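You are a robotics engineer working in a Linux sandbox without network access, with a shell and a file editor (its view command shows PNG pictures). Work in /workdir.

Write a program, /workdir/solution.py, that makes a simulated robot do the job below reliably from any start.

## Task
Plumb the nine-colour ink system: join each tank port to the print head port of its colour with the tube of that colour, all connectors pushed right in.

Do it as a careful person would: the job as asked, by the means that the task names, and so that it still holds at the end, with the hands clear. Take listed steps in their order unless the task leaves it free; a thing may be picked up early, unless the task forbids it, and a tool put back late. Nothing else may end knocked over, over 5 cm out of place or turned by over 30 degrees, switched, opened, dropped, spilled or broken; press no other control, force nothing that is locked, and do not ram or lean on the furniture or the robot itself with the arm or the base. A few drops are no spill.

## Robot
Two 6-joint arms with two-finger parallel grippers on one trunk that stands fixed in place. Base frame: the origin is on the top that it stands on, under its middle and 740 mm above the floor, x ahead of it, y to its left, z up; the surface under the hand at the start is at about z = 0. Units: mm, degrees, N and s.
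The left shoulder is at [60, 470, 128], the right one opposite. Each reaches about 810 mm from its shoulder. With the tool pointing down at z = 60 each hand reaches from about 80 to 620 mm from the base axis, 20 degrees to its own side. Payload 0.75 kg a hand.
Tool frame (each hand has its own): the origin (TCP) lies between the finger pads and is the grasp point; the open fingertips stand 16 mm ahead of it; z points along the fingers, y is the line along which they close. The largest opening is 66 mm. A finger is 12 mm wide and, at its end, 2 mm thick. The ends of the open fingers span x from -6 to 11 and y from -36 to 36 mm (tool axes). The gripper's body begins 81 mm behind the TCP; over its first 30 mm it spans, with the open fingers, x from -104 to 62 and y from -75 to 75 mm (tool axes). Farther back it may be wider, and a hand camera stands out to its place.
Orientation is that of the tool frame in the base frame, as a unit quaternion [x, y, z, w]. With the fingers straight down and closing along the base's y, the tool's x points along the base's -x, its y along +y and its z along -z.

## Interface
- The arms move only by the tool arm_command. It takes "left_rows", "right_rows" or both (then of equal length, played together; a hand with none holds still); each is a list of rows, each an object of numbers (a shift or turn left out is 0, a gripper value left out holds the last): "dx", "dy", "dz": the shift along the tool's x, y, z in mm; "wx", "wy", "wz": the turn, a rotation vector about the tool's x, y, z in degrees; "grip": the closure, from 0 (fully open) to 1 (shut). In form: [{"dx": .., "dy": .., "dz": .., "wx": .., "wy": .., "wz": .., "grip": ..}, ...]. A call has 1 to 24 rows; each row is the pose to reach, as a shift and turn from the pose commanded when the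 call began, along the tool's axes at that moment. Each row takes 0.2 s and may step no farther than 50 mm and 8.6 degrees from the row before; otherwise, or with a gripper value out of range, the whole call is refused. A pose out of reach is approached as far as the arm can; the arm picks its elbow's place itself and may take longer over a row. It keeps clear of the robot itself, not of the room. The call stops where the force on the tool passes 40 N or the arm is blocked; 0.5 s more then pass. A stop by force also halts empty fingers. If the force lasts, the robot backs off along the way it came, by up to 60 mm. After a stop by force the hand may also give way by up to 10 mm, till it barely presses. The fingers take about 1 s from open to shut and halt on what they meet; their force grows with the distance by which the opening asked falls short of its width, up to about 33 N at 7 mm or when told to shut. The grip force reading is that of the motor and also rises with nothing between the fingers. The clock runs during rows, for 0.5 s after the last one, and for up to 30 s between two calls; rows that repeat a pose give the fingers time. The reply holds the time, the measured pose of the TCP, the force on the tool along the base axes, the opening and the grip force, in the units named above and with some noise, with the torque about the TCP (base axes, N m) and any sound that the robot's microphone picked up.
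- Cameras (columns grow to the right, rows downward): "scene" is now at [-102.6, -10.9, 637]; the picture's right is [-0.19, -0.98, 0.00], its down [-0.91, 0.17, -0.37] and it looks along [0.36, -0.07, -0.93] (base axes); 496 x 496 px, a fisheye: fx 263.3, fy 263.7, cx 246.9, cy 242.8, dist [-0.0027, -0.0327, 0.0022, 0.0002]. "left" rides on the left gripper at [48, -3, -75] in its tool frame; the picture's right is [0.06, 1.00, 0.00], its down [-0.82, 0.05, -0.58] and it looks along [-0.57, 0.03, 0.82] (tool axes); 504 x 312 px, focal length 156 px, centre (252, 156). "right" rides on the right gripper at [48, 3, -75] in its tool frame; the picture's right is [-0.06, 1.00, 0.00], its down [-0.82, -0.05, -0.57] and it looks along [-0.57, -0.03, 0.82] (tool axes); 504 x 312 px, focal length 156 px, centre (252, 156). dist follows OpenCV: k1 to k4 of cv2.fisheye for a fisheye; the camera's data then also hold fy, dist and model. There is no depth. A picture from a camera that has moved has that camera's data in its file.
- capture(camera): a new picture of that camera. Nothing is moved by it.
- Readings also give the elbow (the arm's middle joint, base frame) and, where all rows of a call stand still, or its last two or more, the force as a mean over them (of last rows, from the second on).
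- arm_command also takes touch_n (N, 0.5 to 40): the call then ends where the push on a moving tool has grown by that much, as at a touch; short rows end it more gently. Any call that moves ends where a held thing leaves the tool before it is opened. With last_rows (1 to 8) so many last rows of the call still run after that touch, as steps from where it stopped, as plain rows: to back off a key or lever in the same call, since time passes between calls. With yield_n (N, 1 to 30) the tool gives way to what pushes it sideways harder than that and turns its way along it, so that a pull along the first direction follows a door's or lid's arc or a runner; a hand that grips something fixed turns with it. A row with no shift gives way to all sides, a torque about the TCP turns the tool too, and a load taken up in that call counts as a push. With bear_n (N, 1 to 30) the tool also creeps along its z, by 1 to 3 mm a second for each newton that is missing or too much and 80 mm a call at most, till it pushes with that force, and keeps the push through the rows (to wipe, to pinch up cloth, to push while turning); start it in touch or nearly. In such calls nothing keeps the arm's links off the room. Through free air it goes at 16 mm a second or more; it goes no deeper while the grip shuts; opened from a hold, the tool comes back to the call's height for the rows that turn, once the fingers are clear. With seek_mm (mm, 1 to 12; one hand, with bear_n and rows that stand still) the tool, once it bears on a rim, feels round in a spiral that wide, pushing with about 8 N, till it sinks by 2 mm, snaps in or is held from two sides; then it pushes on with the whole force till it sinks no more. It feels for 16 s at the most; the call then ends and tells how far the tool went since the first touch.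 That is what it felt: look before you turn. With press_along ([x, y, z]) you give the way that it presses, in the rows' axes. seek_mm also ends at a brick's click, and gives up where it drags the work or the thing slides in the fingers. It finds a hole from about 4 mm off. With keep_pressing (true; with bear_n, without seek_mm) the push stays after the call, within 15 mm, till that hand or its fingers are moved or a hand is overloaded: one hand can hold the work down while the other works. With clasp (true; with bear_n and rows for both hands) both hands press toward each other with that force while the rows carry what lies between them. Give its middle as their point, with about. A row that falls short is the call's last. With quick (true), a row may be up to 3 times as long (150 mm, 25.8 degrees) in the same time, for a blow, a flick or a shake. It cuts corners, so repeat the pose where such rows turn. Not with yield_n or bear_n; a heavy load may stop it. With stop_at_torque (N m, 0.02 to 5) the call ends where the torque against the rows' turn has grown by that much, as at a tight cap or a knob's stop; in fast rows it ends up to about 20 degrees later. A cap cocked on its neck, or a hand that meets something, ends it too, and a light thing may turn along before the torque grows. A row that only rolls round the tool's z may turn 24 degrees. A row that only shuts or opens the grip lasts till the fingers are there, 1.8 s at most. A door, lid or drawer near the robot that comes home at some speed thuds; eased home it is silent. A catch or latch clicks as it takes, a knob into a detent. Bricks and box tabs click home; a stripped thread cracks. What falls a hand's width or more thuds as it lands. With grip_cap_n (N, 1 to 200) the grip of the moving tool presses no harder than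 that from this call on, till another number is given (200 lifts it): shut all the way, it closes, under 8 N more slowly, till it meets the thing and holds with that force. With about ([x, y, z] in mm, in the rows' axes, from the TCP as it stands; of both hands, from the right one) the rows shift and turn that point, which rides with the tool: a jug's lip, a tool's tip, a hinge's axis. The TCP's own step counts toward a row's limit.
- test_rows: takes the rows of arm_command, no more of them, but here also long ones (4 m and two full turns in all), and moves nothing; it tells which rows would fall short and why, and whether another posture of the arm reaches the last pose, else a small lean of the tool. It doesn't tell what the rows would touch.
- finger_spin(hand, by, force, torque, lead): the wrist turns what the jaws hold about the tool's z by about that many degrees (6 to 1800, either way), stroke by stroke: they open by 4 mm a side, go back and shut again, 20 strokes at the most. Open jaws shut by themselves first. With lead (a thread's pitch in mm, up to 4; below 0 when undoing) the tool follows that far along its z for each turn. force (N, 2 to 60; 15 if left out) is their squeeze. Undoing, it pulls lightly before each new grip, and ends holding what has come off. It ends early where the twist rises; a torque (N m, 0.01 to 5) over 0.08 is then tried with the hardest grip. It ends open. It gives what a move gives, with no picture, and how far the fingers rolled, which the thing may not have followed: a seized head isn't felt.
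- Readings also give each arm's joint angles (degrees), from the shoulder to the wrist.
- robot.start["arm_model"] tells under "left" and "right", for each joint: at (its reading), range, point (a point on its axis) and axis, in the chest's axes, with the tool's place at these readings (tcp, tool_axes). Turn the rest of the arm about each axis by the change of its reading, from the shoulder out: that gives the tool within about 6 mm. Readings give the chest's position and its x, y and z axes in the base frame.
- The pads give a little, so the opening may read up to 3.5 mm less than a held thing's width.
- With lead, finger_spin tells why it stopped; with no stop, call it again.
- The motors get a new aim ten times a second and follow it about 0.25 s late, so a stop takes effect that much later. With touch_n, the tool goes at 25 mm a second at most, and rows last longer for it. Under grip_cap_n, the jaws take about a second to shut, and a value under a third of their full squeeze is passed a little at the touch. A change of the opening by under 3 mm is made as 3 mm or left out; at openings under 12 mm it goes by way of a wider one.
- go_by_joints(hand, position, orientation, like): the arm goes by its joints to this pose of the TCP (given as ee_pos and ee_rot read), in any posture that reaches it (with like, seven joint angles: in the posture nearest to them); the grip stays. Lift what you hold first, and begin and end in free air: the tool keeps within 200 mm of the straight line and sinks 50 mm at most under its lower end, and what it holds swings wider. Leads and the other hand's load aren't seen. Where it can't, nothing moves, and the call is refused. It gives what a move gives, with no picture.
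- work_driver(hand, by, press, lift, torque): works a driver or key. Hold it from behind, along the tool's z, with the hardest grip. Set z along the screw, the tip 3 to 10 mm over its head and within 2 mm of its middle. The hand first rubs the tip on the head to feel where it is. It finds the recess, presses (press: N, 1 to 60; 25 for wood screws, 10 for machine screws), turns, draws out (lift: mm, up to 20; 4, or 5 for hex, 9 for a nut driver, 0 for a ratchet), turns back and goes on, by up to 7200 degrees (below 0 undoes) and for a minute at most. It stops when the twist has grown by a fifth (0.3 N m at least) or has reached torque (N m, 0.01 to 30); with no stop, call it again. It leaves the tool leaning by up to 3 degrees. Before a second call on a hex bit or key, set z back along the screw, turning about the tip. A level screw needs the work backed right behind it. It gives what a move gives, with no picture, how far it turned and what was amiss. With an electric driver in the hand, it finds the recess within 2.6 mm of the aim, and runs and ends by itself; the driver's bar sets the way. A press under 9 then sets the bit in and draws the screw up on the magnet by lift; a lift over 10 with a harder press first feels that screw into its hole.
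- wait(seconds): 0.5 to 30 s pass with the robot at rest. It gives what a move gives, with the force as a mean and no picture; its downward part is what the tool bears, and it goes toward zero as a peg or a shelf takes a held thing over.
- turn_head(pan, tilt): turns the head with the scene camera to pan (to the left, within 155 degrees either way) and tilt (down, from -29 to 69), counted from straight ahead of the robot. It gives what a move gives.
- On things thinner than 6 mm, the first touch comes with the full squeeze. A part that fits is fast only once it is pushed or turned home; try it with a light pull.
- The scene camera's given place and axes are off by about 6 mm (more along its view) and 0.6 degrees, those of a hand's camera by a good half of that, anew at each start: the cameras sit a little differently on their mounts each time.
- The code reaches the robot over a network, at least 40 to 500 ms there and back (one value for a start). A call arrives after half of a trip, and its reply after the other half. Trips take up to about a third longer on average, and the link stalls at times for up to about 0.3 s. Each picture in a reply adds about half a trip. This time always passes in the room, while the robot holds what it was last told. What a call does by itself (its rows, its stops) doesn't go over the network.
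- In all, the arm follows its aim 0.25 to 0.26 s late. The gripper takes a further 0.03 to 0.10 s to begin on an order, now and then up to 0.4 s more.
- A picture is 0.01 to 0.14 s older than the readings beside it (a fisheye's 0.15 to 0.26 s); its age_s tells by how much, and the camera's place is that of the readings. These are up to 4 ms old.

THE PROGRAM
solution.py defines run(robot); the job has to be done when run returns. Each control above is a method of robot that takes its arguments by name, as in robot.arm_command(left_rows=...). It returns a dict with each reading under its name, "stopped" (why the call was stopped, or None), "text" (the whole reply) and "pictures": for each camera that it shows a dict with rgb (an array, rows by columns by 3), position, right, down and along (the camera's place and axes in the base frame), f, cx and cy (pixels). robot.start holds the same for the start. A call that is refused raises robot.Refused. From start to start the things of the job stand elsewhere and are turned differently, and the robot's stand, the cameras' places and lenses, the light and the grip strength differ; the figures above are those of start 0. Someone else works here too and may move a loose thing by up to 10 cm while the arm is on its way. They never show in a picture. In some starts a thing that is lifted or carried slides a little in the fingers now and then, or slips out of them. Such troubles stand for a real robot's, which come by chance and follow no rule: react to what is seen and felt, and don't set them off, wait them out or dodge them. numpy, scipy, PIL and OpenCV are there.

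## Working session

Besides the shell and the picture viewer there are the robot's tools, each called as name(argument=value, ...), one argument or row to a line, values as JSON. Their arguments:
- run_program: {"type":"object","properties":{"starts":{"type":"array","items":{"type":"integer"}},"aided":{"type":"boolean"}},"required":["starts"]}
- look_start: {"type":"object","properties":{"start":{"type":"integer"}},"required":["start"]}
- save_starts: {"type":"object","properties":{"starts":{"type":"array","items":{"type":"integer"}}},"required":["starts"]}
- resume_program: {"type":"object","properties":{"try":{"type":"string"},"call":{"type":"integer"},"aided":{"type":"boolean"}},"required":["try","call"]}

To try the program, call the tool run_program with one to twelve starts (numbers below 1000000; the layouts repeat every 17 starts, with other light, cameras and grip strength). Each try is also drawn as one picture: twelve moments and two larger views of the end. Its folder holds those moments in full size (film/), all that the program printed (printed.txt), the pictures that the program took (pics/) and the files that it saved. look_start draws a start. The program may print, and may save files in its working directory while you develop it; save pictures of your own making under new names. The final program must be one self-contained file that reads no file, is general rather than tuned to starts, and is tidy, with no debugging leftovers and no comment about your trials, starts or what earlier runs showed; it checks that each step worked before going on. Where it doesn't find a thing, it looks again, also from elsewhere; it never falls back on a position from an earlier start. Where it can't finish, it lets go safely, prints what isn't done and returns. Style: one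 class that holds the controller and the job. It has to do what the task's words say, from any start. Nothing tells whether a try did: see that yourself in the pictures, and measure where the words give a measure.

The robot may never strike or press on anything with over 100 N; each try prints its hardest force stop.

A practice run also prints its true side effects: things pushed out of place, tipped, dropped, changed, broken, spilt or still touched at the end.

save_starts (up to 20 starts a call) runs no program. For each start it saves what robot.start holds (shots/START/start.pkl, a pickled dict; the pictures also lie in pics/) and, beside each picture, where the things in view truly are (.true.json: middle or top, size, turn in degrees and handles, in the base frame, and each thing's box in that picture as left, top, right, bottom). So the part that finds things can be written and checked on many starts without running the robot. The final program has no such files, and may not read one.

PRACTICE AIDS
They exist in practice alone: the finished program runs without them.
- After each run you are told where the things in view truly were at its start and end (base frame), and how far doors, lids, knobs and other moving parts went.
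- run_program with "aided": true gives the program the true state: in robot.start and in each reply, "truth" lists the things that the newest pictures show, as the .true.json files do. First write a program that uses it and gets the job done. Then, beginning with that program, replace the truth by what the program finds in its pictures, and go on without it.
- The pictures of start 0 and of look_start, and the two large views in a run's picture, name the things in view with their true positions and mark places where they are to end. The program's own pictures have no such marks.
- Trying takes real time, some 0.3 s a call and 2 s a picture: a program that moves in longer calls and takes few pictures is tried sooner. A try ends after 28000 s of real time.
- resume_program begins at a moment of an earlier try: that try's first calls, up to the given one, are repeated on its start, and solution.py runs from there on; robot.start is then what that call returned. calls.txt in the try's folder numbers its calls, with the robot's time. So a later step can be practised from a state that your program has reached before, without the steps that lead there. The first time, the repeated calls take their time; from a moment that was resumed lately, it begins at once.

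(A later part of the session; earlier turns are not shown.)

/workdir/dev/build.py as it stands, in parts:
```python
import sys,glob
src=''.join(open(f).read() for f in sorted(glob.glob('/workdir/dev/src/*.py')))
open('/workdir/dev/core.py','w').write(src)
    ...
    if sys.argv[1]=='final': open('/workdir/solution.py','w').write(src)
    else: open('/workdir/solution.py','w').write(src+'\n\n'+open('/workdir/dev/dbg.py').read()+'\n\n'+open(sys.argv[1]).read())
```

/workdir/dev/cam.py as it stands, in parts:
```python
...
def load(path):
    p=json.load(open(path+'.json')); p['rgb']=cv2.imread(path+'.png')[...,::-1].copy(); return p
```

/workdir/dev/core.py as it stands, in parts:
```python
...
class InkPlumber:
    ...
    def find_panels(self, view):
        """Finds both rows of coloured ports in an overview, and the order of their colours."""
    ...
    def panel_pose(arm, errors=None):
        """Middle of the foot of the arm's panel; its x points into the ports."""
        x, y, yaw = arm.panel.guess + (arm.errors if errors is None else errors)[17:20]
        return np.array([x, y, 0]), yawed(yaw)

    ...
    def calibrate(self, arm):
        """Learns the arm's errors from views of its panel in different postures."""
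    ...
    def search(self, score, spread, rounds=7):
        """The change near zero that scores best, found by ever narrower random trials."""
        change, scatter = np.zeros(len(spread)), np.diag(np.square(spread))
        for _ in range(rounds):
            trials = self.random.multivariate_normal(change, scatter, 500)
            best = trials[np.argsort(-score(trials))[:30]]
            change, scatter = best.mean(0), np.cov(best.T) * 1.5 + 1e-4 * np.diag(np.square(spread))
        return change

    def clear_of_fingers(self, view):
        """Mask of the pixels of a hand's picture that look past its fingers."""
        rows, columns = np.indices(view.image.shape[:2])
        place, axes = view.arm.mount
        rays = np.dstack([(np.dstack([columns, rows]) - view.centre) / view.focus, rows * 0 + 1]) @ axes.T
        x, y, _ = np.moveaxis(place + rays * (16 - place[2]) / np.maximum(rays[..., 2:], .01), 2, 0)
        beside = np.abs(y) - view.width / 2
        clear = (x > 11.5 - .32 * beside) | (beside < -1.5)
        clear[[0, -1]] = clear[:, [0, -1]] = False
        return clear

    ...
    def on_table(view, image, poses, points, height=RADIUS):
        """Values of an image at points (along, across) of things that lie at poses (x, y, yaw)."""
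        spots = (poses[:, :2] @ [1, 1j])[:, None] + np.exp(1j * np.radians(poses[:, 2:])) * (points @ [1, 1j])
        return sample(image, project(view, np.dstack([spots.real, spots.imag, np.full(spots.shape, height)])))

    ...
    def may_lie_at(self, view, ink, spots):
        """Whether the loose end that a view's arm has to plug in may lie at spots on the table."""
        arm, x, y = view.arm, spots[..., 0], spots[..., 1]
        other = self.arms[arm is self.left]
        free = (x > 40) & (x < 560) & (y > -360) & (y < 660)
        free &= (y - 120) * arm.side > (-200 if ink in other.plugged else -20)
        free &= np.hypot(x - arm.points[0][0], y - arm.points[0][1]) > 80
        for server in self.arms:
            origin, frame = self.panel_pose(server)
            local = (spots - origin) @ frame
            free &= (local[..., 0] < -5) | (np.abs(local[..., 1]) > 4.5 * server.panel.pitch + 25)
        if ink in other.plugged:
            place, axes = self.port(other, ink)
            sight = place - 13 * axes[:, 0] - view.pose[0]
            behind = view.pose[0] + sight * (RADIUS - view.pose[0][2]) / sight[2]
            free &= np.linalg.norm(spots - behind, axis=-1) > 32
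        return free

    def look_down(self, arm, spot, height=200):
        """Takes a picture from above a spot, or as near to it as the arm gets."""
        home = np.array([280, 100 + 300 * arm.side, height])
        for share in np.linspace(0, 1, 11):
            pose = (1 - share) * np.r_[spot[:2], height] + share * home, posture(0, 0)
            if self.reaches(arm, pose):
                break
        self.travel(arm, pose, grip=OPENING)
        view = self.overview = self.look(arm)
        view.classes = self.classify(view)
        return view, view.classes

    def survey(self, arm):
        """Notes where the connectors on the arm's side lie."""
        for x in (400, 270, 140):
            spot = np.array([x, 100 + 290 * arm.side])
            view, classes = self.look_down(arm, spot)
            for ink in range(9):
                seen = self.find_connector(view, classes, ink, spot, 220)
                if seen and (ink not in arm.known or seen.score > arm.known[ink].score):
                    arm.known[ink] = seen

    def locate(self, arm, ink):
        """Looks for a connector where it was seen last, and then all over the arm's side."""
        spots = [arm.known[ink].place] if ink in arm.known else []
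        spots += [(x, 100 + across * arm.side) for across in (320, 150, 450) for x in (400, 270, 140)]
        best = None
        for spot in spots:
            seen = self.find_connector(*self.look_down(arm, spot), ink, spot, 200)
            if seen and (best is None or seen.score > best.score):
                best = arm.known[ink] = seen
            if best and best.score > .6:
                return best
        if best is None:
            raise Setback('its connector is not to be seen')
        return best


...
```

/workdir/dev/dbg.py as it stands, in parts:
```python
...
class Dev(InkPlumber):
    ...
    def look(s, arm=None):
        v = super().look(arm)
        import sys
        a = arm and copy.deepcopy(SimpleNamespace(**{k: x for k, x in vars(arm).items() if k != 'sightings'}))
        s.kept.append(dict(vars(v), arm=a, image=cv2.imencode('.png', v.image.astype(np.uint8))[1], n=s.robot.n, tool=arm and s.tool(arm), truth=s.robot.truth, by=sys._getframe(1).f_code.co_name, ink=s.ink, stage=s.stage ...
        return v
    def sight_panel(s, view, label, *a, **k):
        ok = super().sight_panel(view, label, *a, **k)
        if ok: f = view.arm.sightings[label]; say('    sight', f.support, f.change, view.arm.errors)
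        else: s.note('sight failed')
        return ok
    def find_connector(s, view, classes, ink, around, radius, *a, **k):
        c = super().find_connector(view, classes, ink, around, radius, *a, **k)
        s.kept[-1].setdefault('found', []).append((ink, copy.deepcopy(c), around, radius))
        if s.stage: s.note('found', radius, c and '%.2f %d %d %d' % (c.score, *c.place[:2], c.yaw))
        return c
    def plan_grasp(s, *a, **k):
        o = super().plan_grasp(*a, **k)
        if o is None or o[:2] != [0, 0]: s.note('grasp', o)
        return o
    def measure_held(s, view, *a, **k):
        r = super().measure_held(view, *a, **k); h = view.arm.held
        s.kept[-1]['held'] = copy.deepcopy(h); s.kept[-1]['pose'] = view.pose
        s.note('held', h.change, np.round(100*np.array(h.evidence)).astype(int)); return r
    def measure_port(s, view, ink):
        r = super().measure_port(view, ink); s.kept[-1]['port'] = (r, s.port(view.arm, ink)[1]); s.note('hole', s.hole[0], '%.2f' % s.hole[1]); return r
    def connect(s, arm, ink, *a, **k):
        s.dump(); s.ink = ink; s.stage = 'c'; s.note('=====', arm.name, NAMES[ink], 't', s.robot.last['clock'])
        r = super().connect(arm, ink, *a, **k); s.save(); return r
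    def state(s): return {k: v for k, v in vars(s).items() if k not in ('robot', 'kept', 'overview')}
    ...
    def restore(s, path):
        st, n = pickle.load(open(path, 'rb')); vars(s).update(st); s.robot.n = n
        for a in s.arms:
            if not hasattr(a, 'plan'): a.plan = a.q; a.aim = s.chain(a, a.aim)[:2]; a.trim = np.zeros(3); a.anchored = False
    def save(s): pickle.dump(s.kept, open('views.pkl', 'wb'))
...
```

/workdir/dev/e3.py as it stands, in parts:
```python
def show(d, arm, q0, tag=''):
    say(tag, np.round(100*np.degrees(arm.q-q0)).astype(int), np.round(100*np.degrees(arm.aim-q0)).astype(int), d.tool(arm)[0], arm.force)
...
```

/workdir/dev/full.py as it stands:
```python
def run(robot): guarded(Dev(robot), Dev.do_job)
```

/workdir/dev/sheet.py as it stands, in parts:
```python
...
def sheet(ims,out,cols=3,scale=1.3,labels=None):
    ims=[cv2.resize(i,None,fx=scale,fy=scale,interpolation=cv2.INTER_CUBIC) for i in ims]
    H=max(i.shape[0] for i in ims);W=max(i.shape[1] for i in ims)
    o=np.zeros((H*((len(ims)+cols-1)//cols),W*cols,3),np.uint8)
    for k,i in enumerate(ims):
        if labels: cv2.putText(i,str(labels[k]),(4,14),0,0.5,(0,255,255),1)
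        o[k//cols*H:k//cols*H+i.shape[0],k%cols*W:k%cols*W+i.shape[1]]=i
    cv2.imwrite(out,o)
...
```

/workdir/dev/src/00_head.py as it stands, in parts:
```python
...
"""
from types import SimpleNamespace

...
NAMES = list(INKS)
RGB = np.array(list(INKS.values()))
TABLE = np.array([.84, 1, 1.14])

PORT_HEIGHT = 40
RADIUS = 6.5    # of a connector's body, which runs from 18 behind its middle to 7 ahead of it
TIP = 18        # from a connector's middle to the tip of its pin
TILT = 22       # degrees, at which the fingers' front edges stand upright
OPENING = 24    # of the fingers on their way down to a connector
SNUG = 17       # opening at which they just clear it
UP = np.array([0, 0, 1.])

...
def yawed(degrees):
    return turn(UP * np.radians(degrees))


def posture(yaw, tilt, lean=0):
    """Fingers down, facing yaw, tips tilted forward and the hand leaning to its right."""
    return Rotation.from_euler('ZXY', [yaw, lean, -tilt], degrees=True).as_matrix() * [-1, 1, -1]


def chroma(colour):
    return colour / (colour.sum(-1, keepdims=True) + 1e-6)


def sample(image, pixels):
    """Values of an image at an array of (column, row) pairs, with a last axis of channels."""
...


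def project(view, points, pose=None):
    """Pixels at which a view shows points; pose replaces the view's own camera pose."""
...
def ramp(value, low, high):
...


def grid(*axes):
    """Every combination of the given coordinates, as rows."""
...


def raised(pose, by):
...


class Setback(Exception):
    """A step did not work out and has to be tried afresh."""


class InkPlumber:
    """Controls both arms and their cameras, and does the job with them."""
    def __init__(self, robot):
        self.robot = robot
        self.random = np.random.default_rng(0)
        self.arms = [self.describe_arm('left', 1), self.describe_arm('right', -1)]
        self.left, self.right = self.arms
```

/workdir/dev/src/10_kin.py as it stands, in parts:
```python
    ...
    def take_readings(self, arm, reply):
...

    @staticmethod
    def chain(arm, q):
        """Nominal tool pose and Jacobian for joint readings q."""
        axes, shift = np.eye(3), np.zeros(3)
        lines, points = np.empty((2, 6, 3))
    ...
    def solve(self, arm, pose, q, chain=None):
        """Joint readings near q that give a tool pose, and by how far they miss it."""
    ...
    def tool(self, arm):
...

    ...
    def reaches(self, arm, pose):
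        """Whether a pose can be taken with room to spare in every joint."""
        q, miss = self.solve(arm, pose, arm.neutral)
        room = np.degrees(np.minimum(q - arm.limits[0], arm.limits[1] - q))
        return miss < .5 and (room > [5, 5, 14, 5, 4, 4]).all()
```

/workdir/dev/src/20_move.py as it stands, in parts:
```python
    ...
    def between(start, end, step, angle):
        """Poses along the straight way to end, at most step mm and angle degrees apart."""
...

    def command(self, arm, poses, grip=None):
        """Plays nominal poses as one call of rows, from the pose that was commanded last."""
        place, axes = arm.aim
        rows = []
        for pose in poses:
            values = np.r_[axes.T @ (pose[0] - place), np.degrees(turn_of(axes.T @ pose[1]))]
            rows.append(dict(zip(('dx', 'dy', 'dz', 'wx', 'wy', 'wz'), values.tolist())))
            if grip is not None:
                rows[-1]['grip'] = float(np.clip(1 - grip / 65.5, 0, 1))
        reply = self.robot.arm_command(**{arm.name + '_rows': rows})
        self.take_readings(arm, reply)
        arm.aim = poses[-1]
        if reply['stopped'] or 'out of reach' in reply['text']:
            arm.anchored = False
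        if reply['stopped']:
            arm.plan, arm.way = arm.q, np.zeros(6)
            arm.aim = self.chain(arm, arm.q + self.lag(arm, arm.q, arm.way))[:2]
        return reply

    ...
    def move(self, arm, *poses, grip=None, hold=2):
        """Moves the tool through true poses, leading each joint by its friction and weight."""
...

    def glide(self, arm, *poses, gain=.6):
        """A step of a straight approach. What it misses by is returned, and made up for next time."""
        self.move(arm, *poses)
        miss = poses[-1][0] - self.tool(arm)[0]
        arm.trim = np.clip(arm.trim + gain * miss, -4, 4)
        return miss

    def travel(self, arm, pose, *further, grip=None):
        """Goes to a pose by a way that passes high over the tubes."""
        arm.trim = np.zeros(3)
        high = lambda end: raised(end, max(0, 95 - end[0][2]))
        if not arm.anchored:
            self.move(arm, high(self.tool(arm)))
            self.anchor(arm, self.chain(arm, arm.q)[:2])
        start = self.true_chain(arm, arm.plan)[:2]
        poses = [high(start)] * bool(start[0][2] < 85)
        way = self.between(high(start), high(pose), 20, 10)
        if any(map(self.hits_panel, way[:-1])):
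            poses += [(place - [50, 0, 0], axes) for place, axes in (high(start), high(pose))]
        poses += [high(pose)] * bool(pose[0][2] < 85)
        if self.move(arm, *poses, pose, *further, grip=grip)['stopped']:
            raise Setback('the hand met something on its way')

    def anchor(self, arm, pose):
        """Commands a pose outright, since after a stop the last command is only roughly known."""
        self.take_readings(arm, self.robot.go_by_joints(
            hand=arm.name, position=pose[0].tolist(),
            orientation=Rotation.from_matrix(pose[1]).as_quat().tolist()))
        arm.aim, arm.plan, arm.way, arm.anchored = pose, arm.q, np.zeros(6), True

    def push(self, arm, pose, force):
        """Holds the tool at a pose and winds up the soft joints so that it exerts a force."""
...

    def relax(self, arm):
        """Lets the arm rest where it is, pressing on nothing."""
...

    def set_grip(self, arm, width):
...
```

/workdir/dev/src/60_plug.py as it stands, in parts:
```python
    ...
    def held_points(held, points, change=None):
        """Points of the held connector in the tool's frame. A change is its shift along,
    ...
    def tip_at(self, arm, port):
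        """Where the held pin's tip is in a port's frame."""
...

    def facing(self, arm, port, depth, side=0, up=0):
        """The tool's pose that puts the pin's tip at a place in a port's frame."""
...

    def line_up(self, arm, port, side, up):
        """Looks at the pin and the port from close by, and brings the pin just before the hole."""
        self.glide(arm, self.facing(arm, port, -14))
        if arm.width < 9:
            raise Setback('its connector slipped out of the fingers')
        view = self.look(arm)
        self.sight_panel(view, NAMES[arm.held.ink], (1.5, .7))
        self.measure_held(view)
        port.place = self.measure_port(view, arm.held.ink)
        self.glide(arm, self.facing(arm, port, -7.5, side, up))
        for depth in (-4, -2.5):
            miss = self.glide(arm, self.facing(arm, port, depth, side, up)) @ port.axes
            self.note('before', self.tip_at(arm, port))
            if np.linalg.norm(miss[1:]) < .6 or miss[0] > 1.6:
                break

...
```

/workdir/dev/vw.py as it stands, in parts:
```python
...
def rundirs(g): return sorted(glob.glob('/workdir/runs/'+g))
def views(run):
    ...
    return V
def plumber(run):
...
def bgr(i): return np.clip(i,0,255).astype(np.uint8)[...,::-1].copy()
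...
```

```bash
cd /workdir && cat > dev/src/40_find.py <<'E'

    # ---------------------------------------------------------------- finding connectors

    def search(self, score, spread, rounds=7):
        """The change near zero that scores best, found by ever narrower random trials."""
        change, scatter = np.zeros(len(spread)), np.diag(np.square(spread))
        for _ in range(rounds):
            trials = self.random.multivariate_normal(change, scatter, 500)
            best = trials[np.argsort(-score(trials))[:30]]
            change, scatter = best.mean(0), np.cov(best.T) * 1.5 + 1e-4 * np.diag(np.square(spread))
        return change

    @staticmethod
    def clear_of_fingers(view):
        """Mask of the pixels of a hand's picture that look past its fingers."""
        rows, columns = np.indices(view.image.shape[:2])
        place, axes = view.arm.mount
        rays = np.dstack([(np.dstack([columns, rows]) - view.centre) / view.focus, rows * 0 + 1]) @ axes.T
        x, y, _ = np.moveaxis(place + rays * (16 - place[2]) / np.maximum(rays[..., 2:], .01), 2, 0)
        beside = np.abs(y) - view.width / 2
        clear = (x > 11.5 - .32 * beside) | (beside < -1.5)
        clear[[0, -1]] = clear[:, [0, -1]] = False
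        return clear

    def classify(self, view):
        """Adds to a view how much each pixel looks like each ink, like a white pin, and like
        anything but bare table."""
        clear = self.clear_of_fingers(view)
        pixels = project(view, grid(np.arange(100, 460, 4.), np.arange(-280, 520, 4.), [0]).reshape(90, -1, 3))
        seen = sample(view.image, pixels)[sample(clear.astype(np.float32), pixels)[..., 0] > .9]
        if len(seen) < 100:
            seen = view.image[clear]
        image = view.image / (np.median(seen[seen.mean(1) >= .5 * np.percentile(seen.mean(1), 80)], 0) + 1e-3)
        tint = chroma(image + .03)
        u, v = tint[..., 0] - tint[..., 2], (tint[..., 1] - 1 / 3) * 1.55
        hue, strength = np.degrees(np.arctan2(v, u)), np.hypot(u, v)
        near = lambda centre, spread: np.exp(-(((hue - centre + 180) % 360 - 180) / spread) ** 2)
        light = image.mean(-1)
        tone = light / (cv2.medianBlur(np.clip(light * 120, 1, 255).astype(np.uint8), 41) / 120)
        warm = ramp(u, .02, .05) * ramp(strength, .16, .11) * ramp(np.abs(v), .05, .025)
        view.inks = (clear[..., None] * np.dstack([
            ramp(tone, .6, .45) * ramp(strength, .2, .14), warm * ramp(tone, .5, .65),
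            near(186, 22) * ramp(strength, .05, .15), near(143, 22) * ramp(strength, .05, .14),
            near(-29, 12) * ramp(strength, .18, .3),
            near(-36, 16) * ramp(strength, .05, .11) * ramp(strength, .36, .28),
            near(13, 13) * ramp(strength, .1, .2), near(-9, 11) * ramp(strength, .12, .22),
            near(84, 30) * ramp(strength, .05, .13), warm * ramp(tone, 1.05, 1.3)])).astype(np.float32)
        tinted = cv2.GaussianBlur(np.dstack([u, v]), (0, 0), .8)
        tinted = np.maximum(ramp(np.linalg.norm(tinted, axis=-1), .07, .13), ramp(tinted[..., 0], .035, .06))
        view.taken = np.where(clear, np.maximum(tinted, ramp(tone, .35, .25)), .1).astype(np.float32)
        return view

    @staticmethod
    def on_table(view, image, poses, points, height=RADIUS):
        """Values of an image at points (along, across) of things that lie at poses (x, y, yaw)."""
        poses = np.atleast_2d(poses)
        spots = (poses[:, :2] @ [1, 1j])[:, None] + np.exp(1j * np.radians(poses[:, 2:])) * (points @ [1, 1j])
        return sample(image, project(view, np.dstack([spots.real, spots.imag, np.full(spots.shape, height)])))

    def may_lie_at(self, view, ink, spots):
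        """Whether the loose end that a view's arm has to plug in may lie at spots on the table."""
        arm, x, y = view.arm, spots[..., 0], spots[..., 1]
        other = self.other(arm)
        free = (x > 40) & (x < 560) & (y > -360) & (y < 660)
        free &= (y - 120) * arm.side > (-200 if ink in other.plugged else -20)
        free &= np.hypot(x - arm.points[0][0], y - arm.points[0][1]) > 80
        for server in self.arms:
            origin, frame = self.panel_pose(server)
            local = (spots - origin) @ frame
            free &= (local[..., 0] < -5) | (np.abs(local[..., 1]) > 4.5 * server.panel.pitch + 25)
        if ink in other.plugged:
            place, axes = self.port(other, ink)
            sight = place - 13 * axes[:, 0] - view.pose[0]
            behind = view.pose[0] + sight * (RADIUS - view.pose[0][2]) / sight[2]
            free &= np.linalg.norm(spots - behind, axis=-1) > 32
        return free

    def find_connector(self, view, ink, around, radius):
        """The likeliest loose connector of an ink within radius of a spot, with a score that is
        about 1.4 where its body, pin and tube all show."""
        lengthwise = np.linspace(-16, 5, 6)
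        body, tube, pin = grid(lengthwise, [-4.5, 0, 4.5]), grid([-22, -28, -34, -40], [0]), grid([9.5, 12.5, 15.5], [0])
        parts = ((body, 1, 0), (tube, .3, 0), (pin, .3, 1), (grid(lengthwise, [-9.5, 9.5]), -.6, 0),
                 (grid([9.5, 12.5], [-5, 5]), -.3, 0), (grid([-20.5, -23.5], [-5.5, 5.5]), -.3, 0))
        points = np.concatenate([part[0] for part in parts])
        weights = np.concatenate([np.tile(np.eye(2)[layer] * weight / len(spots), (len(spots), 1))
                                  for spots, weight, layer in parts])
        maps = cv2.GaussianBlur(view.inks[..., [ink, -1]], (0, 0), .6)
        score = lambda poses: (self.on_table(view, maps, poses, points) * weights).sum((1, 2))
        steps = np.arange(-radius, radius + 1, 2.)
        spots = (grid(steps, steps, [0]) + [*around[:2], RADIUS]).reshape(len(steps), -1, 3)
        seen = sample(maps, project(view, spots))[..., 0]
        blobs = cv2.GaussianBlur(seen, (0, 0), 2.2) - .7 * cv2.GaussianBlur(seen, (0, 0), 6)
        blobs *= self.may_lie_at(view, ink, spots) & (blobs == cv2.dilate(blobs, np.ones((9, 9))))
        poses = []
        for peak in np.argsort(-blobs, None)[:25]:
            if blobs.flat[peak] > .05:
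                trials = grid([-4, 0, 4], [-4, 0, 4], np.arange(-180., 180, 8))
                ahead = np.exp(1j * np.radians(trials[:, 2])) * 5.5
                trials[:, :2] += spots.reshape(-1, 3)[peak, :2] + np.c_[ahead.real, ahead.imag]
                poses.append(trials[score(trials).argmax()])
        found = []
        for pose in sorted(poses, key=lambda pose: -score(pose)[0])[:5]:
            pose = pose + self.search(lambda trials: score(pose + trials), [2, 2, 6], 4)
            shares, trailing, white = (self.on_table(view, view.inks, pose, part)[0].mean(0)
                                       for part in (body, tube, pin))
            doubt = (2 * (shares[:9].max() - shares[ink]) + 2 * shares[BLACK] * (ink == GREY)
                     + .4 * ramp(trailing[ink], .25, .05) + .2 * ramp(white[-1], .25, .05))
            connector = lying(*pose, score=score(pose)[0] - doubt)
            sight, axis = connector.place - view.pose[0], yawed(connector.yaw)[:, 0]
            connector.place -= 4.2 * max(0, axis @ sight / -sight[2]) * axis  # its top hides the table ahead
            found.append(connector)
        return max(found, key=lambda connector: connector.score, default=None)

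    def trace_tube(self, view, ink, connector):
        """Poses (x, y, yaw) every 8 mm back along a connector's tube, and how well it shows at each."""
        shows = lambda poses: self.on_table(view, colour, poses, grid([0, 4], [0]), 4).mean((1, 2))
        colour = cv2.GaussianBlur(view.inks[..., ink], (0, 0), .8)
        start = connector.place - 18 * yawed(connector.yaw)[:, 0]
        paths, merit, bends = np.array([[[*start[:2], connector.yaw]]]), np.zeros(1), np.arange(-18, 19, 4.5)
        for _ in range(25):
            bend = np.tile(bends, len(paths))
            paths, merit = np.repeat(paths, len(bends), 0), np.repeat(merit, len(bends))
            yaw = np.radians(paths[:, -1, 2] + bend)
            ends = paths[:, -1] + np.c_[-8 * np.cos(yaw), -8 * np.sin(yaw), bend]
            merit = merit + shows(ends) - (bend / 28) ** 2
            best = np.argsort(-merit)[:400]
            paths, merit = np.concatenate([paths, ends[:, None]], 1)[best], merit[best]
        return paths[0, 1:], shows(paths[0, 1:])

    def look_down(self, arm, spot, height=200):
        """Takes a picture from above a spot, or as near to it as the arm gets."""
        home = np.array([280, 100 + 300 * arm.side, height])
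        for share in np.linspace(0, 1, 11):
            pose = (1 - share) * np.r_[spot[:2], height] + share * home, posture(0, 0)
            if self.reaches(arm, pose):
                break
        self.travel(arm, pose, grip=OPENING)
        return self.classify(self.look(arm))

    def survey(self, arm):
        """Notes where the connectors on the arm's side lie."""
        for x in (400, 270, 140):
            spot = np.array([x, 100 + 290 * arm.side])
            view = self.look_down(arm, spot)
            for ink in range(9):
                seen = self.find_connector(view, ink, spot, 220)
                if seen and seen.score > (arm.known[ink].score if ink in arm.known else FAINT):
                    arm.known[ink] = seen

    def locate(self, arm, ink):
        """Looks for a connector where it was seen last, and then all over the arm's side."""
        spots = [arm.known[ink].place] if ink in arm.known else []
        spots += [(x, 100 + across * arm.side) for across in (320, 170, 450, 40) for x in (430, 300, 170)]
        best = None
        for spot in spots:
            seen = self.find_connector(self.look_down(arm, spot), ink, spot, 200)
            if seen and seen.score > (best.score if best else FAINT):
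                best = arm.known[ink] = seen
            if best and best.score > CLEAR:
                break
        if best is None:
            raise Setback('its connector is not to be seen')
        return best
E
cat > dev/src/50_grasp.py <<'E'

    # ---------------------------------------------------------------- grasping

    def hits_panel(self, pose):
        """Whether the hand would touch a panel, what stands behind it or what is plugged into it."""
        corners = np.r_[grid([-104, -20, 62], [-75, 0, 75], [-81, -111]), grid([-12, 12], [-38, 38], [-45]),
                        grid([-12, 18], [-22, 22], [-20]), grid([-1, 10], [-13, 13], [16])]
        for server, height in zip(self.arms, (135, 85)):
            origin, frame = self.panel_pose(server)
            x, y, z = ((corners @ pose[1].T + pose[0] - origin) @ frame).T
            hits = (np.abs(y) < 4.5 * server.panel.pitch + 25) & ((x > -3) & (z < 72) | (x > 8) & (z < height + 6))
            for ink in server.plugged:
                across = (self.port(server, ink)[0] - origin) @ frame[:, 1]
                hits |= (np.abs(y - across) < 28) & (x > -42) & (z < 58)
            if hits.any():
                return True
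        return False

    @staticmethod
    def seat(lean=0):
        """The pose in the tool's frame of a connector that is taken with a fingertip on the table."""
        lie, lean = posture(0, TILT).T, np.radians(abs(lean))
        depth = (RADIUS - (SNUG / 2 + 2) * np.sin(lean)) / np.cos(lean)
        return [9.2, 0, 16] + lie @ [9.5, 0, depth], lie

    def grasp_at(self, thing, swing, lean):
        """The tool's pose around a thing on the table. The swing is by how far it faces another way."""
        axes = posture(thing.yaw + swing, TILT, lean)
        middle, lie = self.seat(lean)
        return thing.place - 5 * yawed(thing.yaw)[:, 0] - axes @ (middle - 5 * lie[:, 0]), axes

    def can_grasp(self, arm, thing, grasp):
        pose = self.grasp_at(thing, *grasp)
        return (not self.hits_panel(pose) and self.reaches(arm, pose) and self.reaches(arm, raised(pose, 40))
                and self.clears_robot(arm, pose))

    def plan_grasp(self, arm, connector):
        """The straightest swing and lean with which a connector can be taken from behind, if any."""
        grasps = grid([0, -8, 8, -16, 16, -24, 24], np.arange(-24, 25, 6))
        grasps = grasps[np.abs(grasps).sum(1).argsort(kind='stable')].tolist()
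        return next((grasp for grasp in grasps if self.can_grasp(arm, connector, grasp)), None)

    def sidesteps(self, view, connector, lean):
        """Pairs of how much lies under the fingers and how far a connector is pushed aside, best first."""
        across = np.arange(-30, 31.)
        taken = self.on_table(view, view.taken, [*connector.place[:2], connector.yaw],
                              grid(np.arange(-12, 5, 2), across), 3).reshape(-1, len(across)).mean(0)
        taken[(np.abs(across) < 9) | (across * lean > 0) & (abs(lean) > 10)] = 0
        return sorted((taken[np.abs(across - step) < 14].sum() + abs(step) / 16, step)
                      for step in (0, -8, 8, -14, 14))

    def close_on(self, arm, thing, grasp, steps=(0,)):
        """Goes down around a thing till a finger is on the table, and closes on it. It is first
        pushed aside by one of the steps, and by the next if a finger comes down on something."""
        place, axes = self.grasp_at(thing, *grasp)
        slant = posture(thing.yaw + grasp[0], 0, grasp[1])[:, 2]
        aside = yawed(thing.yaw)[:, 1]
        table = np.median(arm.table[-3:] or [1.5])
        above = lambda height, step=0: (place + UP * table + slant / slant[2] * height + step * aside, axes)
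        self.glide(arm, above(32), above(22), gain=1, grip=SNUG + abs((grasp[0] + 90) % 180 - 90) / 4)
        self.glide(arm, above(9))
        before = 0
        for step in steps:
            if step != before:
                self.move(arm, above(7.5, before), above(7.5, step))
            before = step
            for below in (2.5, 5, 7.5):
                self.move(arm, above(-below, step))
                excess = self.tool(arm)[0][2] - place[2] - table
                if excess > 1.3 - below:
                    break
            self.note('down', step, '%.1f' % (table + excess))
            if excess < 2.8:
                arm.table.append(table + excess)
                break
        self.relax(arm)
        self.set_grip(arm, 0)
        self.note('closed', 'table %.1f' % (table + excess), arm.width, arm.squeeze)
        arm.held = SimpleNamespace(origin=above(excess, step), sure=abs(excess) < 2.8, lifted=above(32, step))

    def hold(self, arm, ink, lean=0):
        """Starts a record of how a connector sits in the fingers. The heights at which they have
        met the table tell how much farther from the camera they are than they seem."""
        middle, lie = self.seat(lean)
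        arm.held.ink, arm.held.change = ink, np.zeros(5)
        arm.held.seat = middle - lie[:, 2] * np.median(arm.table[:3] or [1.5]), lie

    def take_connector(self, arm, ink, connector, fussy):
        """Takes up a connector, or returns False if it is out of reach or, when fussy, hemmed in."""
        grasp = self.plan_grasp(arm, connector)
        if grasp is None:
            return False
        self.travel(arm, raised(self.grasp_at(connector, *grasp), 40), grip=OPENING)
        view, yaw = self.classify(self.look(arm)), connector.yaw
        connector = self.find_connector(view, ink, connector.place, 30)
        if connector is None or connector.score < FAINT:
            raise Setback('its connector is not where it was')
        arm.known[ink] = connector
        if abs((connector.yaw - yaw + 180) % 360 - 180) > 40:
            raise Setback('its connector lies another way than it seemed')
        grasp = self.plan_grasp(arm, connector)
        if grasp is None or connector.score < CLEAR:
            return False
        shifted = lambda step: lying(*(connector.place + step * yawed(connector.yaw)[:, 1])[:2], connector.yaw)
        steps = [(crowd, step) for crowd, step in self.sidesteps(view, connector, grasp[1])
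                 if not self.hits_panel(self.grasp_at(shifted(step), *grasp))]
        self.note('steps', np.array(steps[:2]).ravel())
        if fussy and steps[0][0] > 2.5:
            return False
        self.close_on(arm, connector, grasp, [step for _, step in steps[:2]])
        if not (10 < arm.width < 14 and arm.squeeze > 12):
            raise Setback('the fingers missed its connector')
        self.hold(arm, ink, grasp[1])
        self.move(arm, arm.held.lifted, raised(arm.held.lifted, 45))
        return True

    def free_spots(self, arm, ink, connector):
        """Places to lay a connector down, those that are bare and near first."""
        view = self.look_down(arm, (340, 100 + 280 * arm.side))
        poses = grid(np.arange(240., 401, 20), 100 + arm.side * np.arange(160, 401, 20), [70 * arm.side])
        room = grid(np.arange(-40, 25, 4), np.arange(-28, 29, 4))
        cost = (15 * self.on_table(view, view.taken, poses, room, 3).mean((1, 2))
                + np.linalg.norm(poses[:, :2] - connector.place[:2], axis=1) / 150
                + (poses[:, 0] < 270) / 2)
        return [lying(*pose, score=0) for pose in poses[cost.argsort()]]

    def plan_shift(self, arm, ink, connector):
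        """Where and how to take a connector's tube, and where to lay that piece and the connector."""
        spots = self.free_spots(arm, ink, connector)
        view = self.look_down(arm, connector.place - 50 * yawed(connector.yaw)[:, 0])
        path, shows = self.trace_tube(view, ink, connector)
        lengths = 26 + 8 * np.arange(len(path))
        flanks = self.on_table(view, view.taken, path, grid(np.arange(-14, 5, 3), [-12, -9, -6, 6, 9, 12]), 3)
        cost = lengths / 100 + 8 * flanks.mean((1, 2)) - shows
        other = self.other(arm)
        for i in cost.argsort():
            piece = lying(*path[i])
            for grasp in ([0, 0], [180, 0]):
                if lengths[i] < 40 or shows[i] < .35 or not self.can_grasp(arm, piece, grasp):
                    continue
                roll = lambda thing: self.solve(arm, self.grasp_at(thing, *grasp), arm.neutral)[0][5]
                for spot in spots[:40]:
                    goal = lying(*(spot.place - lengths[i] * yawed(spot.yaw)[:, 0])[:2], spot.yaw)
                    span = np.linalg.norm(goal.place - self.port(other, ink)[0]) * (ink in other.plugged)
                    if (span + lengths[i] < TUBE - 50 and abs(roll(goal) - roll(piece)) < 2.6
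                            and self.can_grasp(arm, goal, grasp) and self.can_grasp(arm, spot, [0, 0])):
                        self.note('shift', lengths[i], path[i], grasp, '%.1f' % cost[i], spot.place[:2])
                        return piece, grasp, goal, spot
        return None

    def shift_by_tube(self, arm, ink, connector):
        """Carries a connector by its tube to a bare spot where the hand can get at it."""
        plan = self.plan_shift(arm, ink, connector)
        if plan is None:
            return
        piece, grasp, goal, spot = plan
        self.travel(arm, raised(self.grasp_at(piece, *grasp), 40), grip=OPENING)
        view = self.classify(self.look(arm))
        colour = cv2.GaussianBlur(view.inks[..., ink], (0, 0), 2)
        poses = grid(np.arange(-14, 14.1, .5), np.arange(-15, 16, 3))
        poses = np.c_[piece.place[:2] + np.outer(poses[:, 0], yawed(piece.yaw)[:2, 1]), piece.yaw + poses[:, 1]]
        shows = self.on_table(view, colour, poses, grid(np.arange(-20, 12, 3), [0]), 3).mean((1, 2))
        self.note('tube', poses[shows.argmax()], '%.2f' % shows.max())
        if shows.max() < .3:
            raise Setback('its tube is not where it was')
        self.close_on(arm, lying(*poses[shows.argmax()]), grasp)
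        if not 1.5 < arm.width < 7:
            raise Setback('the fingers missed its tube')
        pose = raised(self.grasp_at(goal, *grasp), np.median(arm.table[-3:] or [1.5]))
        self.travel(arm, raised((pose[0] + 40 * yawed(goal.yaw)[:, 0], pose[1]), 60), raised(pose, 3))
        arm.known[ink] = spot
        self.let_go(arm)

    def fetch(self, arm, ink):
        """Takes up the arm's end of a tube, after laying it better if need be."""
        for attempt in range(4):
            if self.take_connector(arm, ink, self.locate(arm, ink), fussy=attempt == 0):
                return
            if attempt < 3:
                self.shift_by_tube(arm, ink, arm.known[ink])
        raise Setback('the hand cannot get at its connector')

    def let_go(self, arm):
        """Puts whatever the hand carries back on the table, and lifts the empty hand."""
        held, arm.held = arm.held, None
        with suppress(Setback):
            if held and arm.width > 1.5 and self.tool(arm)[0][2] > held.origin[0][2] + 15:
                self.travel(arm, raised(held.origin, 20), raised(held.origin, 2))
        self.set_grip(arm, SNUG + 1)
        pose = self.tool(arm)
        with suppress(Setback):
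            self.move(arm, raised(pose, max(0, 95 - pose[0][2])))
E
python3 - <<'E'
def sub(f,a,b,n=1):
    s=open('/workdir/dev/src/'+f).read(); assert a in s,(f,a); open('/workdir/dev/src/'+f,'w').write(s.replace(a,b,n))
sub('00_head.py',"from types import","from contextlib import suppress\nfrom types import")
sub('00_head.py',"RGB = np.array(list","BLACK, GREY = NAMES.index('black'), NAMES.index('grey')\nRGB = np.array(list")
sub('00_head.py',"PORT_HEIGHT = 40\n","FAINT, CLEAR = .55, .87  # scores at which a connector is worth a look, and is believed\n\nPORT_HEIGHT = 40\nTUBE = 585      # length of a tube, between the middles of its connectors\n")
sub('00_head.py',"OPENING = 24    # of the fingers on their way down to a connector\nSNUG = 17       # opening at which they just clear it\n","OPENING = 24    # of the fingers while the hand looks past them\nSNUG = 17       # opening at which they just clear a connector\n")
sub('00_head.py',"class Setback(",'''def lying(x, y, yaw, **more):
    """A connector or a piece of tube on the table, with the way in which it points."""
    return SimpleNamespace(place=np.array([x, y, RADIUS]), yaw=(yaw + 180) % 360 - 180, **more)


class Setback(''')
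sub('00_head.py',"        self.left, self.right = self.arms\n","""        self.left, self.right = self.arms
        self.pops = []

    def other(self, arm):
        return self.right if arm is self.left else self.left
""")
sub('10_kin.py',"[5, 5, 14, 5, 4, 4]).all()\n",'''[5, 5, 14, 5, 4, 4]).all()

    def clears_robot(self, arm, pose):
        """Whether the hand keeps clear of the robot's own body at a pose and a little beyond it."""
        nearest = min((arm.points[0] - pose[0]) * [1, 1, 0], -pose[0] * [1, 1, 0], key=np.linalg.norm)
        if np.linalg.norm(nearest) > 240:
            return True
        beyond = pose[0] + 4 * nearest / np.linalg.norm(nearest) - 7 * UP, pose[1]
        poses = [(np.array([300, 100 + 300 * arm.side, 250]), posture(0, 0)),
                 self.chain(arm, self.solve(arm, beyond, arm.neutral)[0])[:2]]
        return 'row 2' not in self.robot.test_rows(**{arm.name + '_rows': self.rows(arm, poses)})['text']
''')
sub('20_move.py','''    def command(self, arm, poses, grip=None):
        """Plays nominal poses as one call of rows, from the pose that was commanded last."""
''','''    @staticmethod
    def rows(arm, poses, grip=None):
        """Nominal poses as shifts and turns from the pose that was commanded last."""
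''')
sub('20_move.py','''        reply = self.robot.arm_command(**{arm.name + '_rows': rows})
        self.take_readings(arm, reply)
''','''        return rows

    def command(self, arm, poses, grip=None):
        reply = self.robot.arm_command(**{arm.name + '_rows': self.rows(arm, poses, grip)})
        self.take_readings(arm, reply)
        if heard(reply, 'pop'):
            self.pops.append(self.tool(arm)[0])
''')
sub('00_head.py',"def lying(",'''def heard(reply, sound):
    return any(line.startswith('heard') and sound in line for line in reply['text'].splitlines())


def lying(''')
sub('20_move.py',"def glide(self, arm, *poses, gain=.6):","def glide(self, arm, *poses, gain=.6, grip=None):")
sub('20_move.py',"        self.move(arm, *poses)\n","        self.move(arm, *poses, grip=grip)\n")
sub('20_move.py','''        way = self.between(high(start), high(pose), 20, 10)
        if any(map(self.hits_panel, way[:-1])):
            poses += [(place - [50, 0, 0], axes) for place, axes in (high(start), high(pose))]
''','''        ends = [high(start), high(pose)]
        if any(map(self.hits_panel, self.between(*ends, 20, 10)[:-1])):
            ends = [(place - [50, 0, 0], axes) for place, axes in ends]
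            poses += ends
        goal = self.solve(arm, pose, arm.neutral)[0]
        if abs(goal[5] - goal[0] - arm.plan[5] + arm.plan[0]) > 2.8:  # the short way round ends at the wrist's stop
            poses.insert(len(poses) - (ends[1] is poses[-1] if poses else 0), ((ends[0][0] + ends[1][0]) / 2, posture(0, TILT)))
''')
sub('20_move.py','''        self.take_readings(arm, self.robot.go_by_joints(
            hand=arm.name, position=pose[0].tolist(),
            orientation=Rotation.from_matrix(pose[1]).as_quat().tolist()))
        arm.aim, arm.plan, arm.way, arm.anchored = pose, arm.q, np.zeros(6), True
''','''        with suppress(self.robot.Refused):
            self.take_readings(arm, self.robot.go_by_joints(
                hand=arm.name, position=pose[0].tolist(),
                orientation=Rotation.from_matrix(pose[1]).as_quat().tolist()))
            arm.aim, arm.plan, arm.way, arm.anchored = pose, arm.q, np.zeros(6), True
''')
s=open('/workdir/dev/src/60_plug.py').read()
i=s.index("    def line_up(")
s=s[:i]+'''    def take_aim(self, arm, port):
        """Looks at the pin and the port from close by."""
        self.glide(arm, self.facing(arm, port, -14))
        if arm.width < 9:
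            raise Setback('its connector slipped out of the fingers')
        view = self.look(arm)
        self.sight_panel(view, NAMES[arm.held.ink], (1.5, .7))
        self.measure_held(view)
        port.place = self.measure_port(view, arm.held.ink)

    def feel_depth(self, arm, port):
        """Touches the panel above the port with the pin. That tells how far the pin is from the
        camera, which no picture can."""
        self.glide(arm, self.facing(arm, port, -12, up=11))
        for depth in np.arange(-9, 10, 1.5):
            self.move(arm, self.facing(arm, port, depth, up=11))
            reached = self.tip_at(arm, port)[0]
            self.note('feel', depth, self.tip_at(arm, port), arm.force)
            if depth - reached > 1.8:
                break
        self.move(arm, self.facing(arm, port, reached - 23, up=5))
        middle, lie = arm.held.seat
        ray = self.held_points(arm.held, [[TIP, 0, 0]])[0] - arm.mount[0]
        arm.held.seat, arm.held.sure = (middle - ray / (ray @ lie[:, 0]) * (reached - .3), lie), True
        self.note('felt', '%.1f' % reached)
        self.move(arm, self.facing(arm, port, -21))

    def press(self, arm, port, forces):
        """Pushes along the port with growing forces, and tells whether the connector snapped in."""
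        across = self.tip_at(arm, port)[1:]
        for force in forces:
            pose = self.facing(arm, port, self.tip_at(arm, port)[0] + 1, *across)
            reply = self.push(arm, pose, force * port.axes[:, 0])
            self.note('push', force, self.tip_at(arm, port), arm.force, heard(reply, 'snap'))
            if heard(reply, 'snap') or reply['stopped']:
                break
        return heard(reply, 'snap')

    def insert(self, arm, port, side, up, most):
        """Sets the pin into the hole and, if it enters, pushes with up to most newtons."""
        self.glide(arm, self.facing(arm, port, -7.5, side, up))
        for depth in (-4, -2.5):
            miss = self.glide(arm, self.facing(arm, port, depth, side, up)) @ port.axes
            self.note('before', self.tip_at(arm, port))
            if np.linalg.norm(miss[1:]) < .6 or miss[0] > 1.6:
                break
        if heard(self.move(arm, self.facing(arm, port, 2, side, up)), 'snap'):
            return True
        first = self.tip_at(arm, port)[0]
        self.note('tap', self.tip_at(arm, port), arm.force)
        return self.press(arm, port, (6, 11)) or (
            self.tip_at(arm, port)[0] - first > 1.4 and self.press(arm, port, range(15, most + 1, 4)))

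    def approach(self, arm, ink):
        """A port, with the least lean of the hand at which the arm can push into it."""
        place, axes = self.port(arm, ink)
        port = SimpleNamespace(place=place, axes=axes, lean=0)
        while abs(port.lean) < 45 and not self.reaches(arm, self.facing(arm, port, 22, up=5)):
            port.lean -= 5 * arm.side
        port.slant = axes @ posture(0, 0, port.lean)[:, 2]
        return port

    def leave(self, arm, port):
        """Opens just enough to clear the connector and its neighbours, and lifts the hand away."""
        arm.held = None
        self.set_grip(arm, SNUG + 1)
        place, axes = self.tool(arm)
        self.move(arm, *((place - rise * port.slant - back * port.axes[:, 0], axes)
                         for rise, back in ((25, 4), (65, 20))), hold=0)

    def plug(self, arm, ink):
        """Carries the held connector to its port, pushes it home and lets go of it."""
        port = self.approach(arm, ink)
        self.travel(arm, self.facing(arm, port, -32, up=25), self.facing(arm, port, -32))
        self.glide(arm, self.facing(arm, port, -23), gain=1)
        for attempt, (side, up) in enumerate(((0, 0), (0, 0), (0, 1.3), (0, -1.3), (1.3, 0), (-1.3, 0))):
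            trim = arm.trim
            self.take_aim(arm, port)
            if not arm.held.sure:
                self.feel_depth(arm, port)
                self.take_aim(arm, port)
            if arm.held.change[0] + (arm.held.seat[0] - self.seat()[0]) @ arm.held.seat[1][:, 0] < -6:
                raise Setback('its connector has slid back in the fingers')
            home = self.insert(arm, port, side, up, 31 if attempt else 23)
            self.relax(arm)
            if home:
                arm.plugged.add(ink)
                self.leave(arm, port)
                return
            arm.trim, arm.held.sure = trim, attempt not in (0, 3)
            self.move(arm, self.facing(arm, port, -23))
        raise Setback('its pin does not go into the port')

    def reseat(self, arm, ink):
        """Takes hold of a plugged connector and pushes again. Tells whether it had come loose."""
        arm.held = SimpleNamespace()
        self.hold(arm, ink)
        port = self.approach(arm, ink)
        pose = self.facing(arm, port, 7)
        over = lambda rise: (pose[0] - rise * port.slant, pose[1])
        try:
            self.travel(arm, over(60), grip=SNUG + 1)
            self.glide(arm, over(35), over(22), gain=1)
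            self.glide(arm, pose)
            self.set_grip(arm, 0)
            self.note('reseat', NAMES[ink], arm.width)
            if arm.width < 9:
                arm.plugged.remove(ink)
                return True
            loose = self.press(arm, port, (11, 17, 23))
            self.relax(arm)
            return loose
        finally:
            self.leave(arm, port)

    def note(self, *words):
        pass
'''
open('/workdir/dev/src/60_plug.py','w').write(s)
E
cat > dev/src/70_job.py <<'E'

    # ---------------------------------------------------------------- the job

    def prepare(self):
        self.robot.turn_head(pan=15, tilt=50)
        self.robot.wait(seconds=.5)
        self.left.panel, self.right.panel = self.find_panels(self.look())
        for arm in self.arms:
            self.calibrate(arm)
            self.survey(arm)

    def park(self, arm):
        with suppress(Setback):
            self.travel(arm, (np.array([280, 100 + 330 * arm.side, 200]), posture(0, 0)))

    def order_of_work(self):
        """Tubes nearest to the panels first; of each, first the end that is within reach and
        whose move disturbs the other end least."""
        def cost(arm, ink):
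            far = self.other(arm).known.get(ink)
            if far is None or ink not in arm.known:
                return 1000 * (ink not in arm.known)
            span = np.linalg.norm(self.port(arm, ink)[0] - far.place)
            return abs(span - 510) + 500 * (self.plan_grasp(arm, arm.known[ink]) is None)

        ahead = lambda ink: np.mean([arm.known[ink].place[0] for arm in self.arms if ink in arm.known] or [0])
        for ink in sorted(range(9), key=ahead, reverse=True):
            arms = [arm for arm in self.arms if ink not in arm.plugged]
            for arm in sorted(arms, key=lambda arm: cost(arm, ink) if len(arms) > 1 else 0):
                yield arm, ink

    def connect(self, arm, ink):
        for _ in range(3):
            try:
                self.fetch(arm, ink)
                self.plug(arm, ink)
                break
            except Setback as setback:
                self.note('SETBACK', setback)
                self.troubles[arm.name, ink] = setback
                self.let_go(arm)
        self.park(arm)

    def mend(self):
        """After the sound of a connector coming loose, tries them, starting where the hand was."""
        while self.pops:
            where = self.pops.pop()
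            ports = sorted(((arm, ink) for arm in self.arms for ink in arm.plugged),
                           key=lambda port: np.linalg.norm(self.port(*port)[0] - where))
            for arm, ink in ports:
                loose = False
                with suppress(Setback):
                    loose = self.reseat(arm, ink)
                self.park(arm)
                if loose:
                    break

    def do_job(self):
        self.prepare()
        for _ in range(3):
            for arm, ink in self.order_of_work():
                self.connect(arm, ink)
                self.mend()
        self.look()


def run(robot):
    InkPlumber(robot).do_job()
E
python3 - <<'E'
s=open('/workdir/dev/src/00_head.py').read().replace("        self.pops = []\n","        self.pops, self.troubles = [], {}\n"); open('/workdir/dev/src/00_head.py','w').write(s)
s=open('/workdir/dev/dbg.py').read()
s=s.replace("def find_connector(s, view, classes, ink, around, radius, *a, **k):\n        c = super().find_connector(view, classes, ink,","def find_connector(s, view, ink, around, radius, *a, **k):\n        c = super().find_connector(view, ink,")
s=s.replace("        if o is None or o[:2] != [0, 0]: s.note('grasp', o)","        if s.stage and (o is None or o[:2] != [0, 0]): s.note('grasp', o)")
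s=s.replace("    def connect(s, arm","    def trace_tube(s, view, *a):\n        r = super().trace_tube(view, *a); s.kept[-1]['path'] = r; return r\n    def connect(s, arm")
s=s.replace("r = super().connect(arm, ink, *a, **k); s.save(); return r","r = super().connect(arm, ink, *a, **k); s.save(); s.stage = ''; return r")
s=s.replace("            if not hasattr(a, 'plan'): a.plan = a.q; a.aim = s.chain(a, a.aim)[:2]; a.trim = np.zeros(3); a.anchored = False","            a.table = [t for t in a.table if t < 4.5]\n        vars(s).setdefault('pops', []); vars(s).setdefault('troubles', {})")
open('/workdir/dev/dbg.py','w').write(s)
E
python3 dev/build.py dev/full.py; cat > dev/t14.py <<'E'
from vw import *
out=[];ims=[];L=[]
for run in rundirs('020*'):
    d=plumber(run); K=pickle.load(open(run+'/views.pkl','rb'))
    for k,v in enumerate(K):
        if not(v['stage'] and v.get('found')): continue
        ink=v['ink']; name=v['arm'].name; old=v['found'][0][1]
        v=SimpleNamespace(**v); v.image=cv2.imdecode(v.image,1).astype(np.float32)
        arm=d.left if name=='left' else d.right; v.arm=arm
        for a in d.arms: a.plugged={ink}
        d.classify(v); c=d.find_connector(v,ink,*v.found[0][2:])
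        if c is None or c.score<1.05: print(run[-1],v.n,v.by[:4],NAMES[ink],c and '%.2f'%c.score,old and '%.2f'%old.score,end=' | ')
        if v.by=='hover' and c and c.score>.87:
            R=v.tool[1]; lean=np.degrees(np.arcsin((yawed(c.yaw).T@R)[1,2]))
            st=d.sidesteps(v,c,lean)
            if st[0][1] or st[0][0]>.3:
                S=2.6; X,Y=np.meshgrid(np.arange(25,-35,-1/S),np.arange(32,-32,-1/S),indexing='ij'); px=project(v,c.place+np.dstack([X,Y,0*X-3.5])@yawed(c.yaw).T)
                im=sample(v.image,px); im=bgr(255*(im/np.percentile(im,99.5)).clip(0,1)**.8)
                for side in(-1,1): cv2.rectangle(im,(int((32-st[0][1]+side*9.5-1)*S),int(25*S)),(int((32-st[0][1]+side*9.5+1)*S),int(35*S)),(255,0,255),1)
                ims.append(im); L.append('%s:%d %d %.1f'%(run[-1],v.n,st[0][1],st[0][0]))
sheet(ims,'/workdir/pics/a.png',9,1,L)
E
cd dev; python3 t14.py
```

```text
0 257 look black 0.99 0.99 | 0 259 hove black 0.47 0.66 | 0 263 look black 1.03 1.03 | 0 289 look black 0.57 0.70 | 0 292 hove black 0.53 0.73 | 0 302 look black 0.52 0.72 | 0 305 hove black 0.39 0.49 | 0 317 look black 0.51 0.69 | 0 320 hove black 0.41 0.61 | 0 466 look blue 0.50 0.70 | 0 468 hove blue 0.55 0.75 | 0 478 look blue 0.61 0.81 | 0 480 hove blue 0.65 0.85 | 0 560 look black 0.66 0.72 | 0 563 hove black 0.62 0.64 | 0 569 look black 0.53 0.71 | 0 572 hove black 0.56 0.63 | 1 257 look pink -0.52 0.08 | 1 259 look pink 0.62 0.83 | 1 263 look pink 0.60 0.80 | 1 265 hove pink 0.93 0.93 | 1 374 look black 1.05 1.05 | 1 533 hove pink 0.86 1.06 | 1 543 look pink 0.69 0.88 | 2 207 look grey 0.12 0.87 | 2 209 hove grey 0.03 0.80 | 2 282 look pink 0.52 0.71 | 2 284 hove pink 0.57 0.77 | 2 294 look pink 0.82 0.82 | 2 296 hove pink 0.55 0.75 | 2 305 look pink 0.80 0.81 | 2 307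 hove pink 0.58 0.74 | 2 461 look black 0.39 0.59 | 2 463 look black 0.19 0.60 | 2 465 look black -0.06 0.54 | 2 467 look black None None | 2 469 look black 0.40 0.59 | 2 471 look black 0.36 0.56 | 2 473 look black -0.52 0.08 | 2 475 look black -0.39 0.19 | 2 477 look black -0.14 0.46 | 2 479 look black 0.39 0.59 | 3 150 hove grey 0.84 0.95 | 4 273 look green 0.39 0.59 | 4 419 look orange -0.58 0.15 | 4 421 look orange -0.42 0.18 | 4 423 look orange -0.86 0.10 | 4 425 look orange -0.10 0.38 | 4 427 look orange 0.54 0.74 | 4 429 hove orange 0.55 0.73 | 4 439 look orange 0.89 0.90 | 4 496 look black 0.94 0.94 | 4 522 look black 0.70 0.70 | 4 661 look green 0.98 1.04 | 4 690 look orange 0.78 0.78 | 4 692 hove orange 0.84 0.84 | 4 721 look orange 0.55 0.82 | 4 723 hove orange 0.97 0.97 | 4 863 hove orange 0.92 1.12 | 7 231 hove grey 0.87 1.11 | 
```

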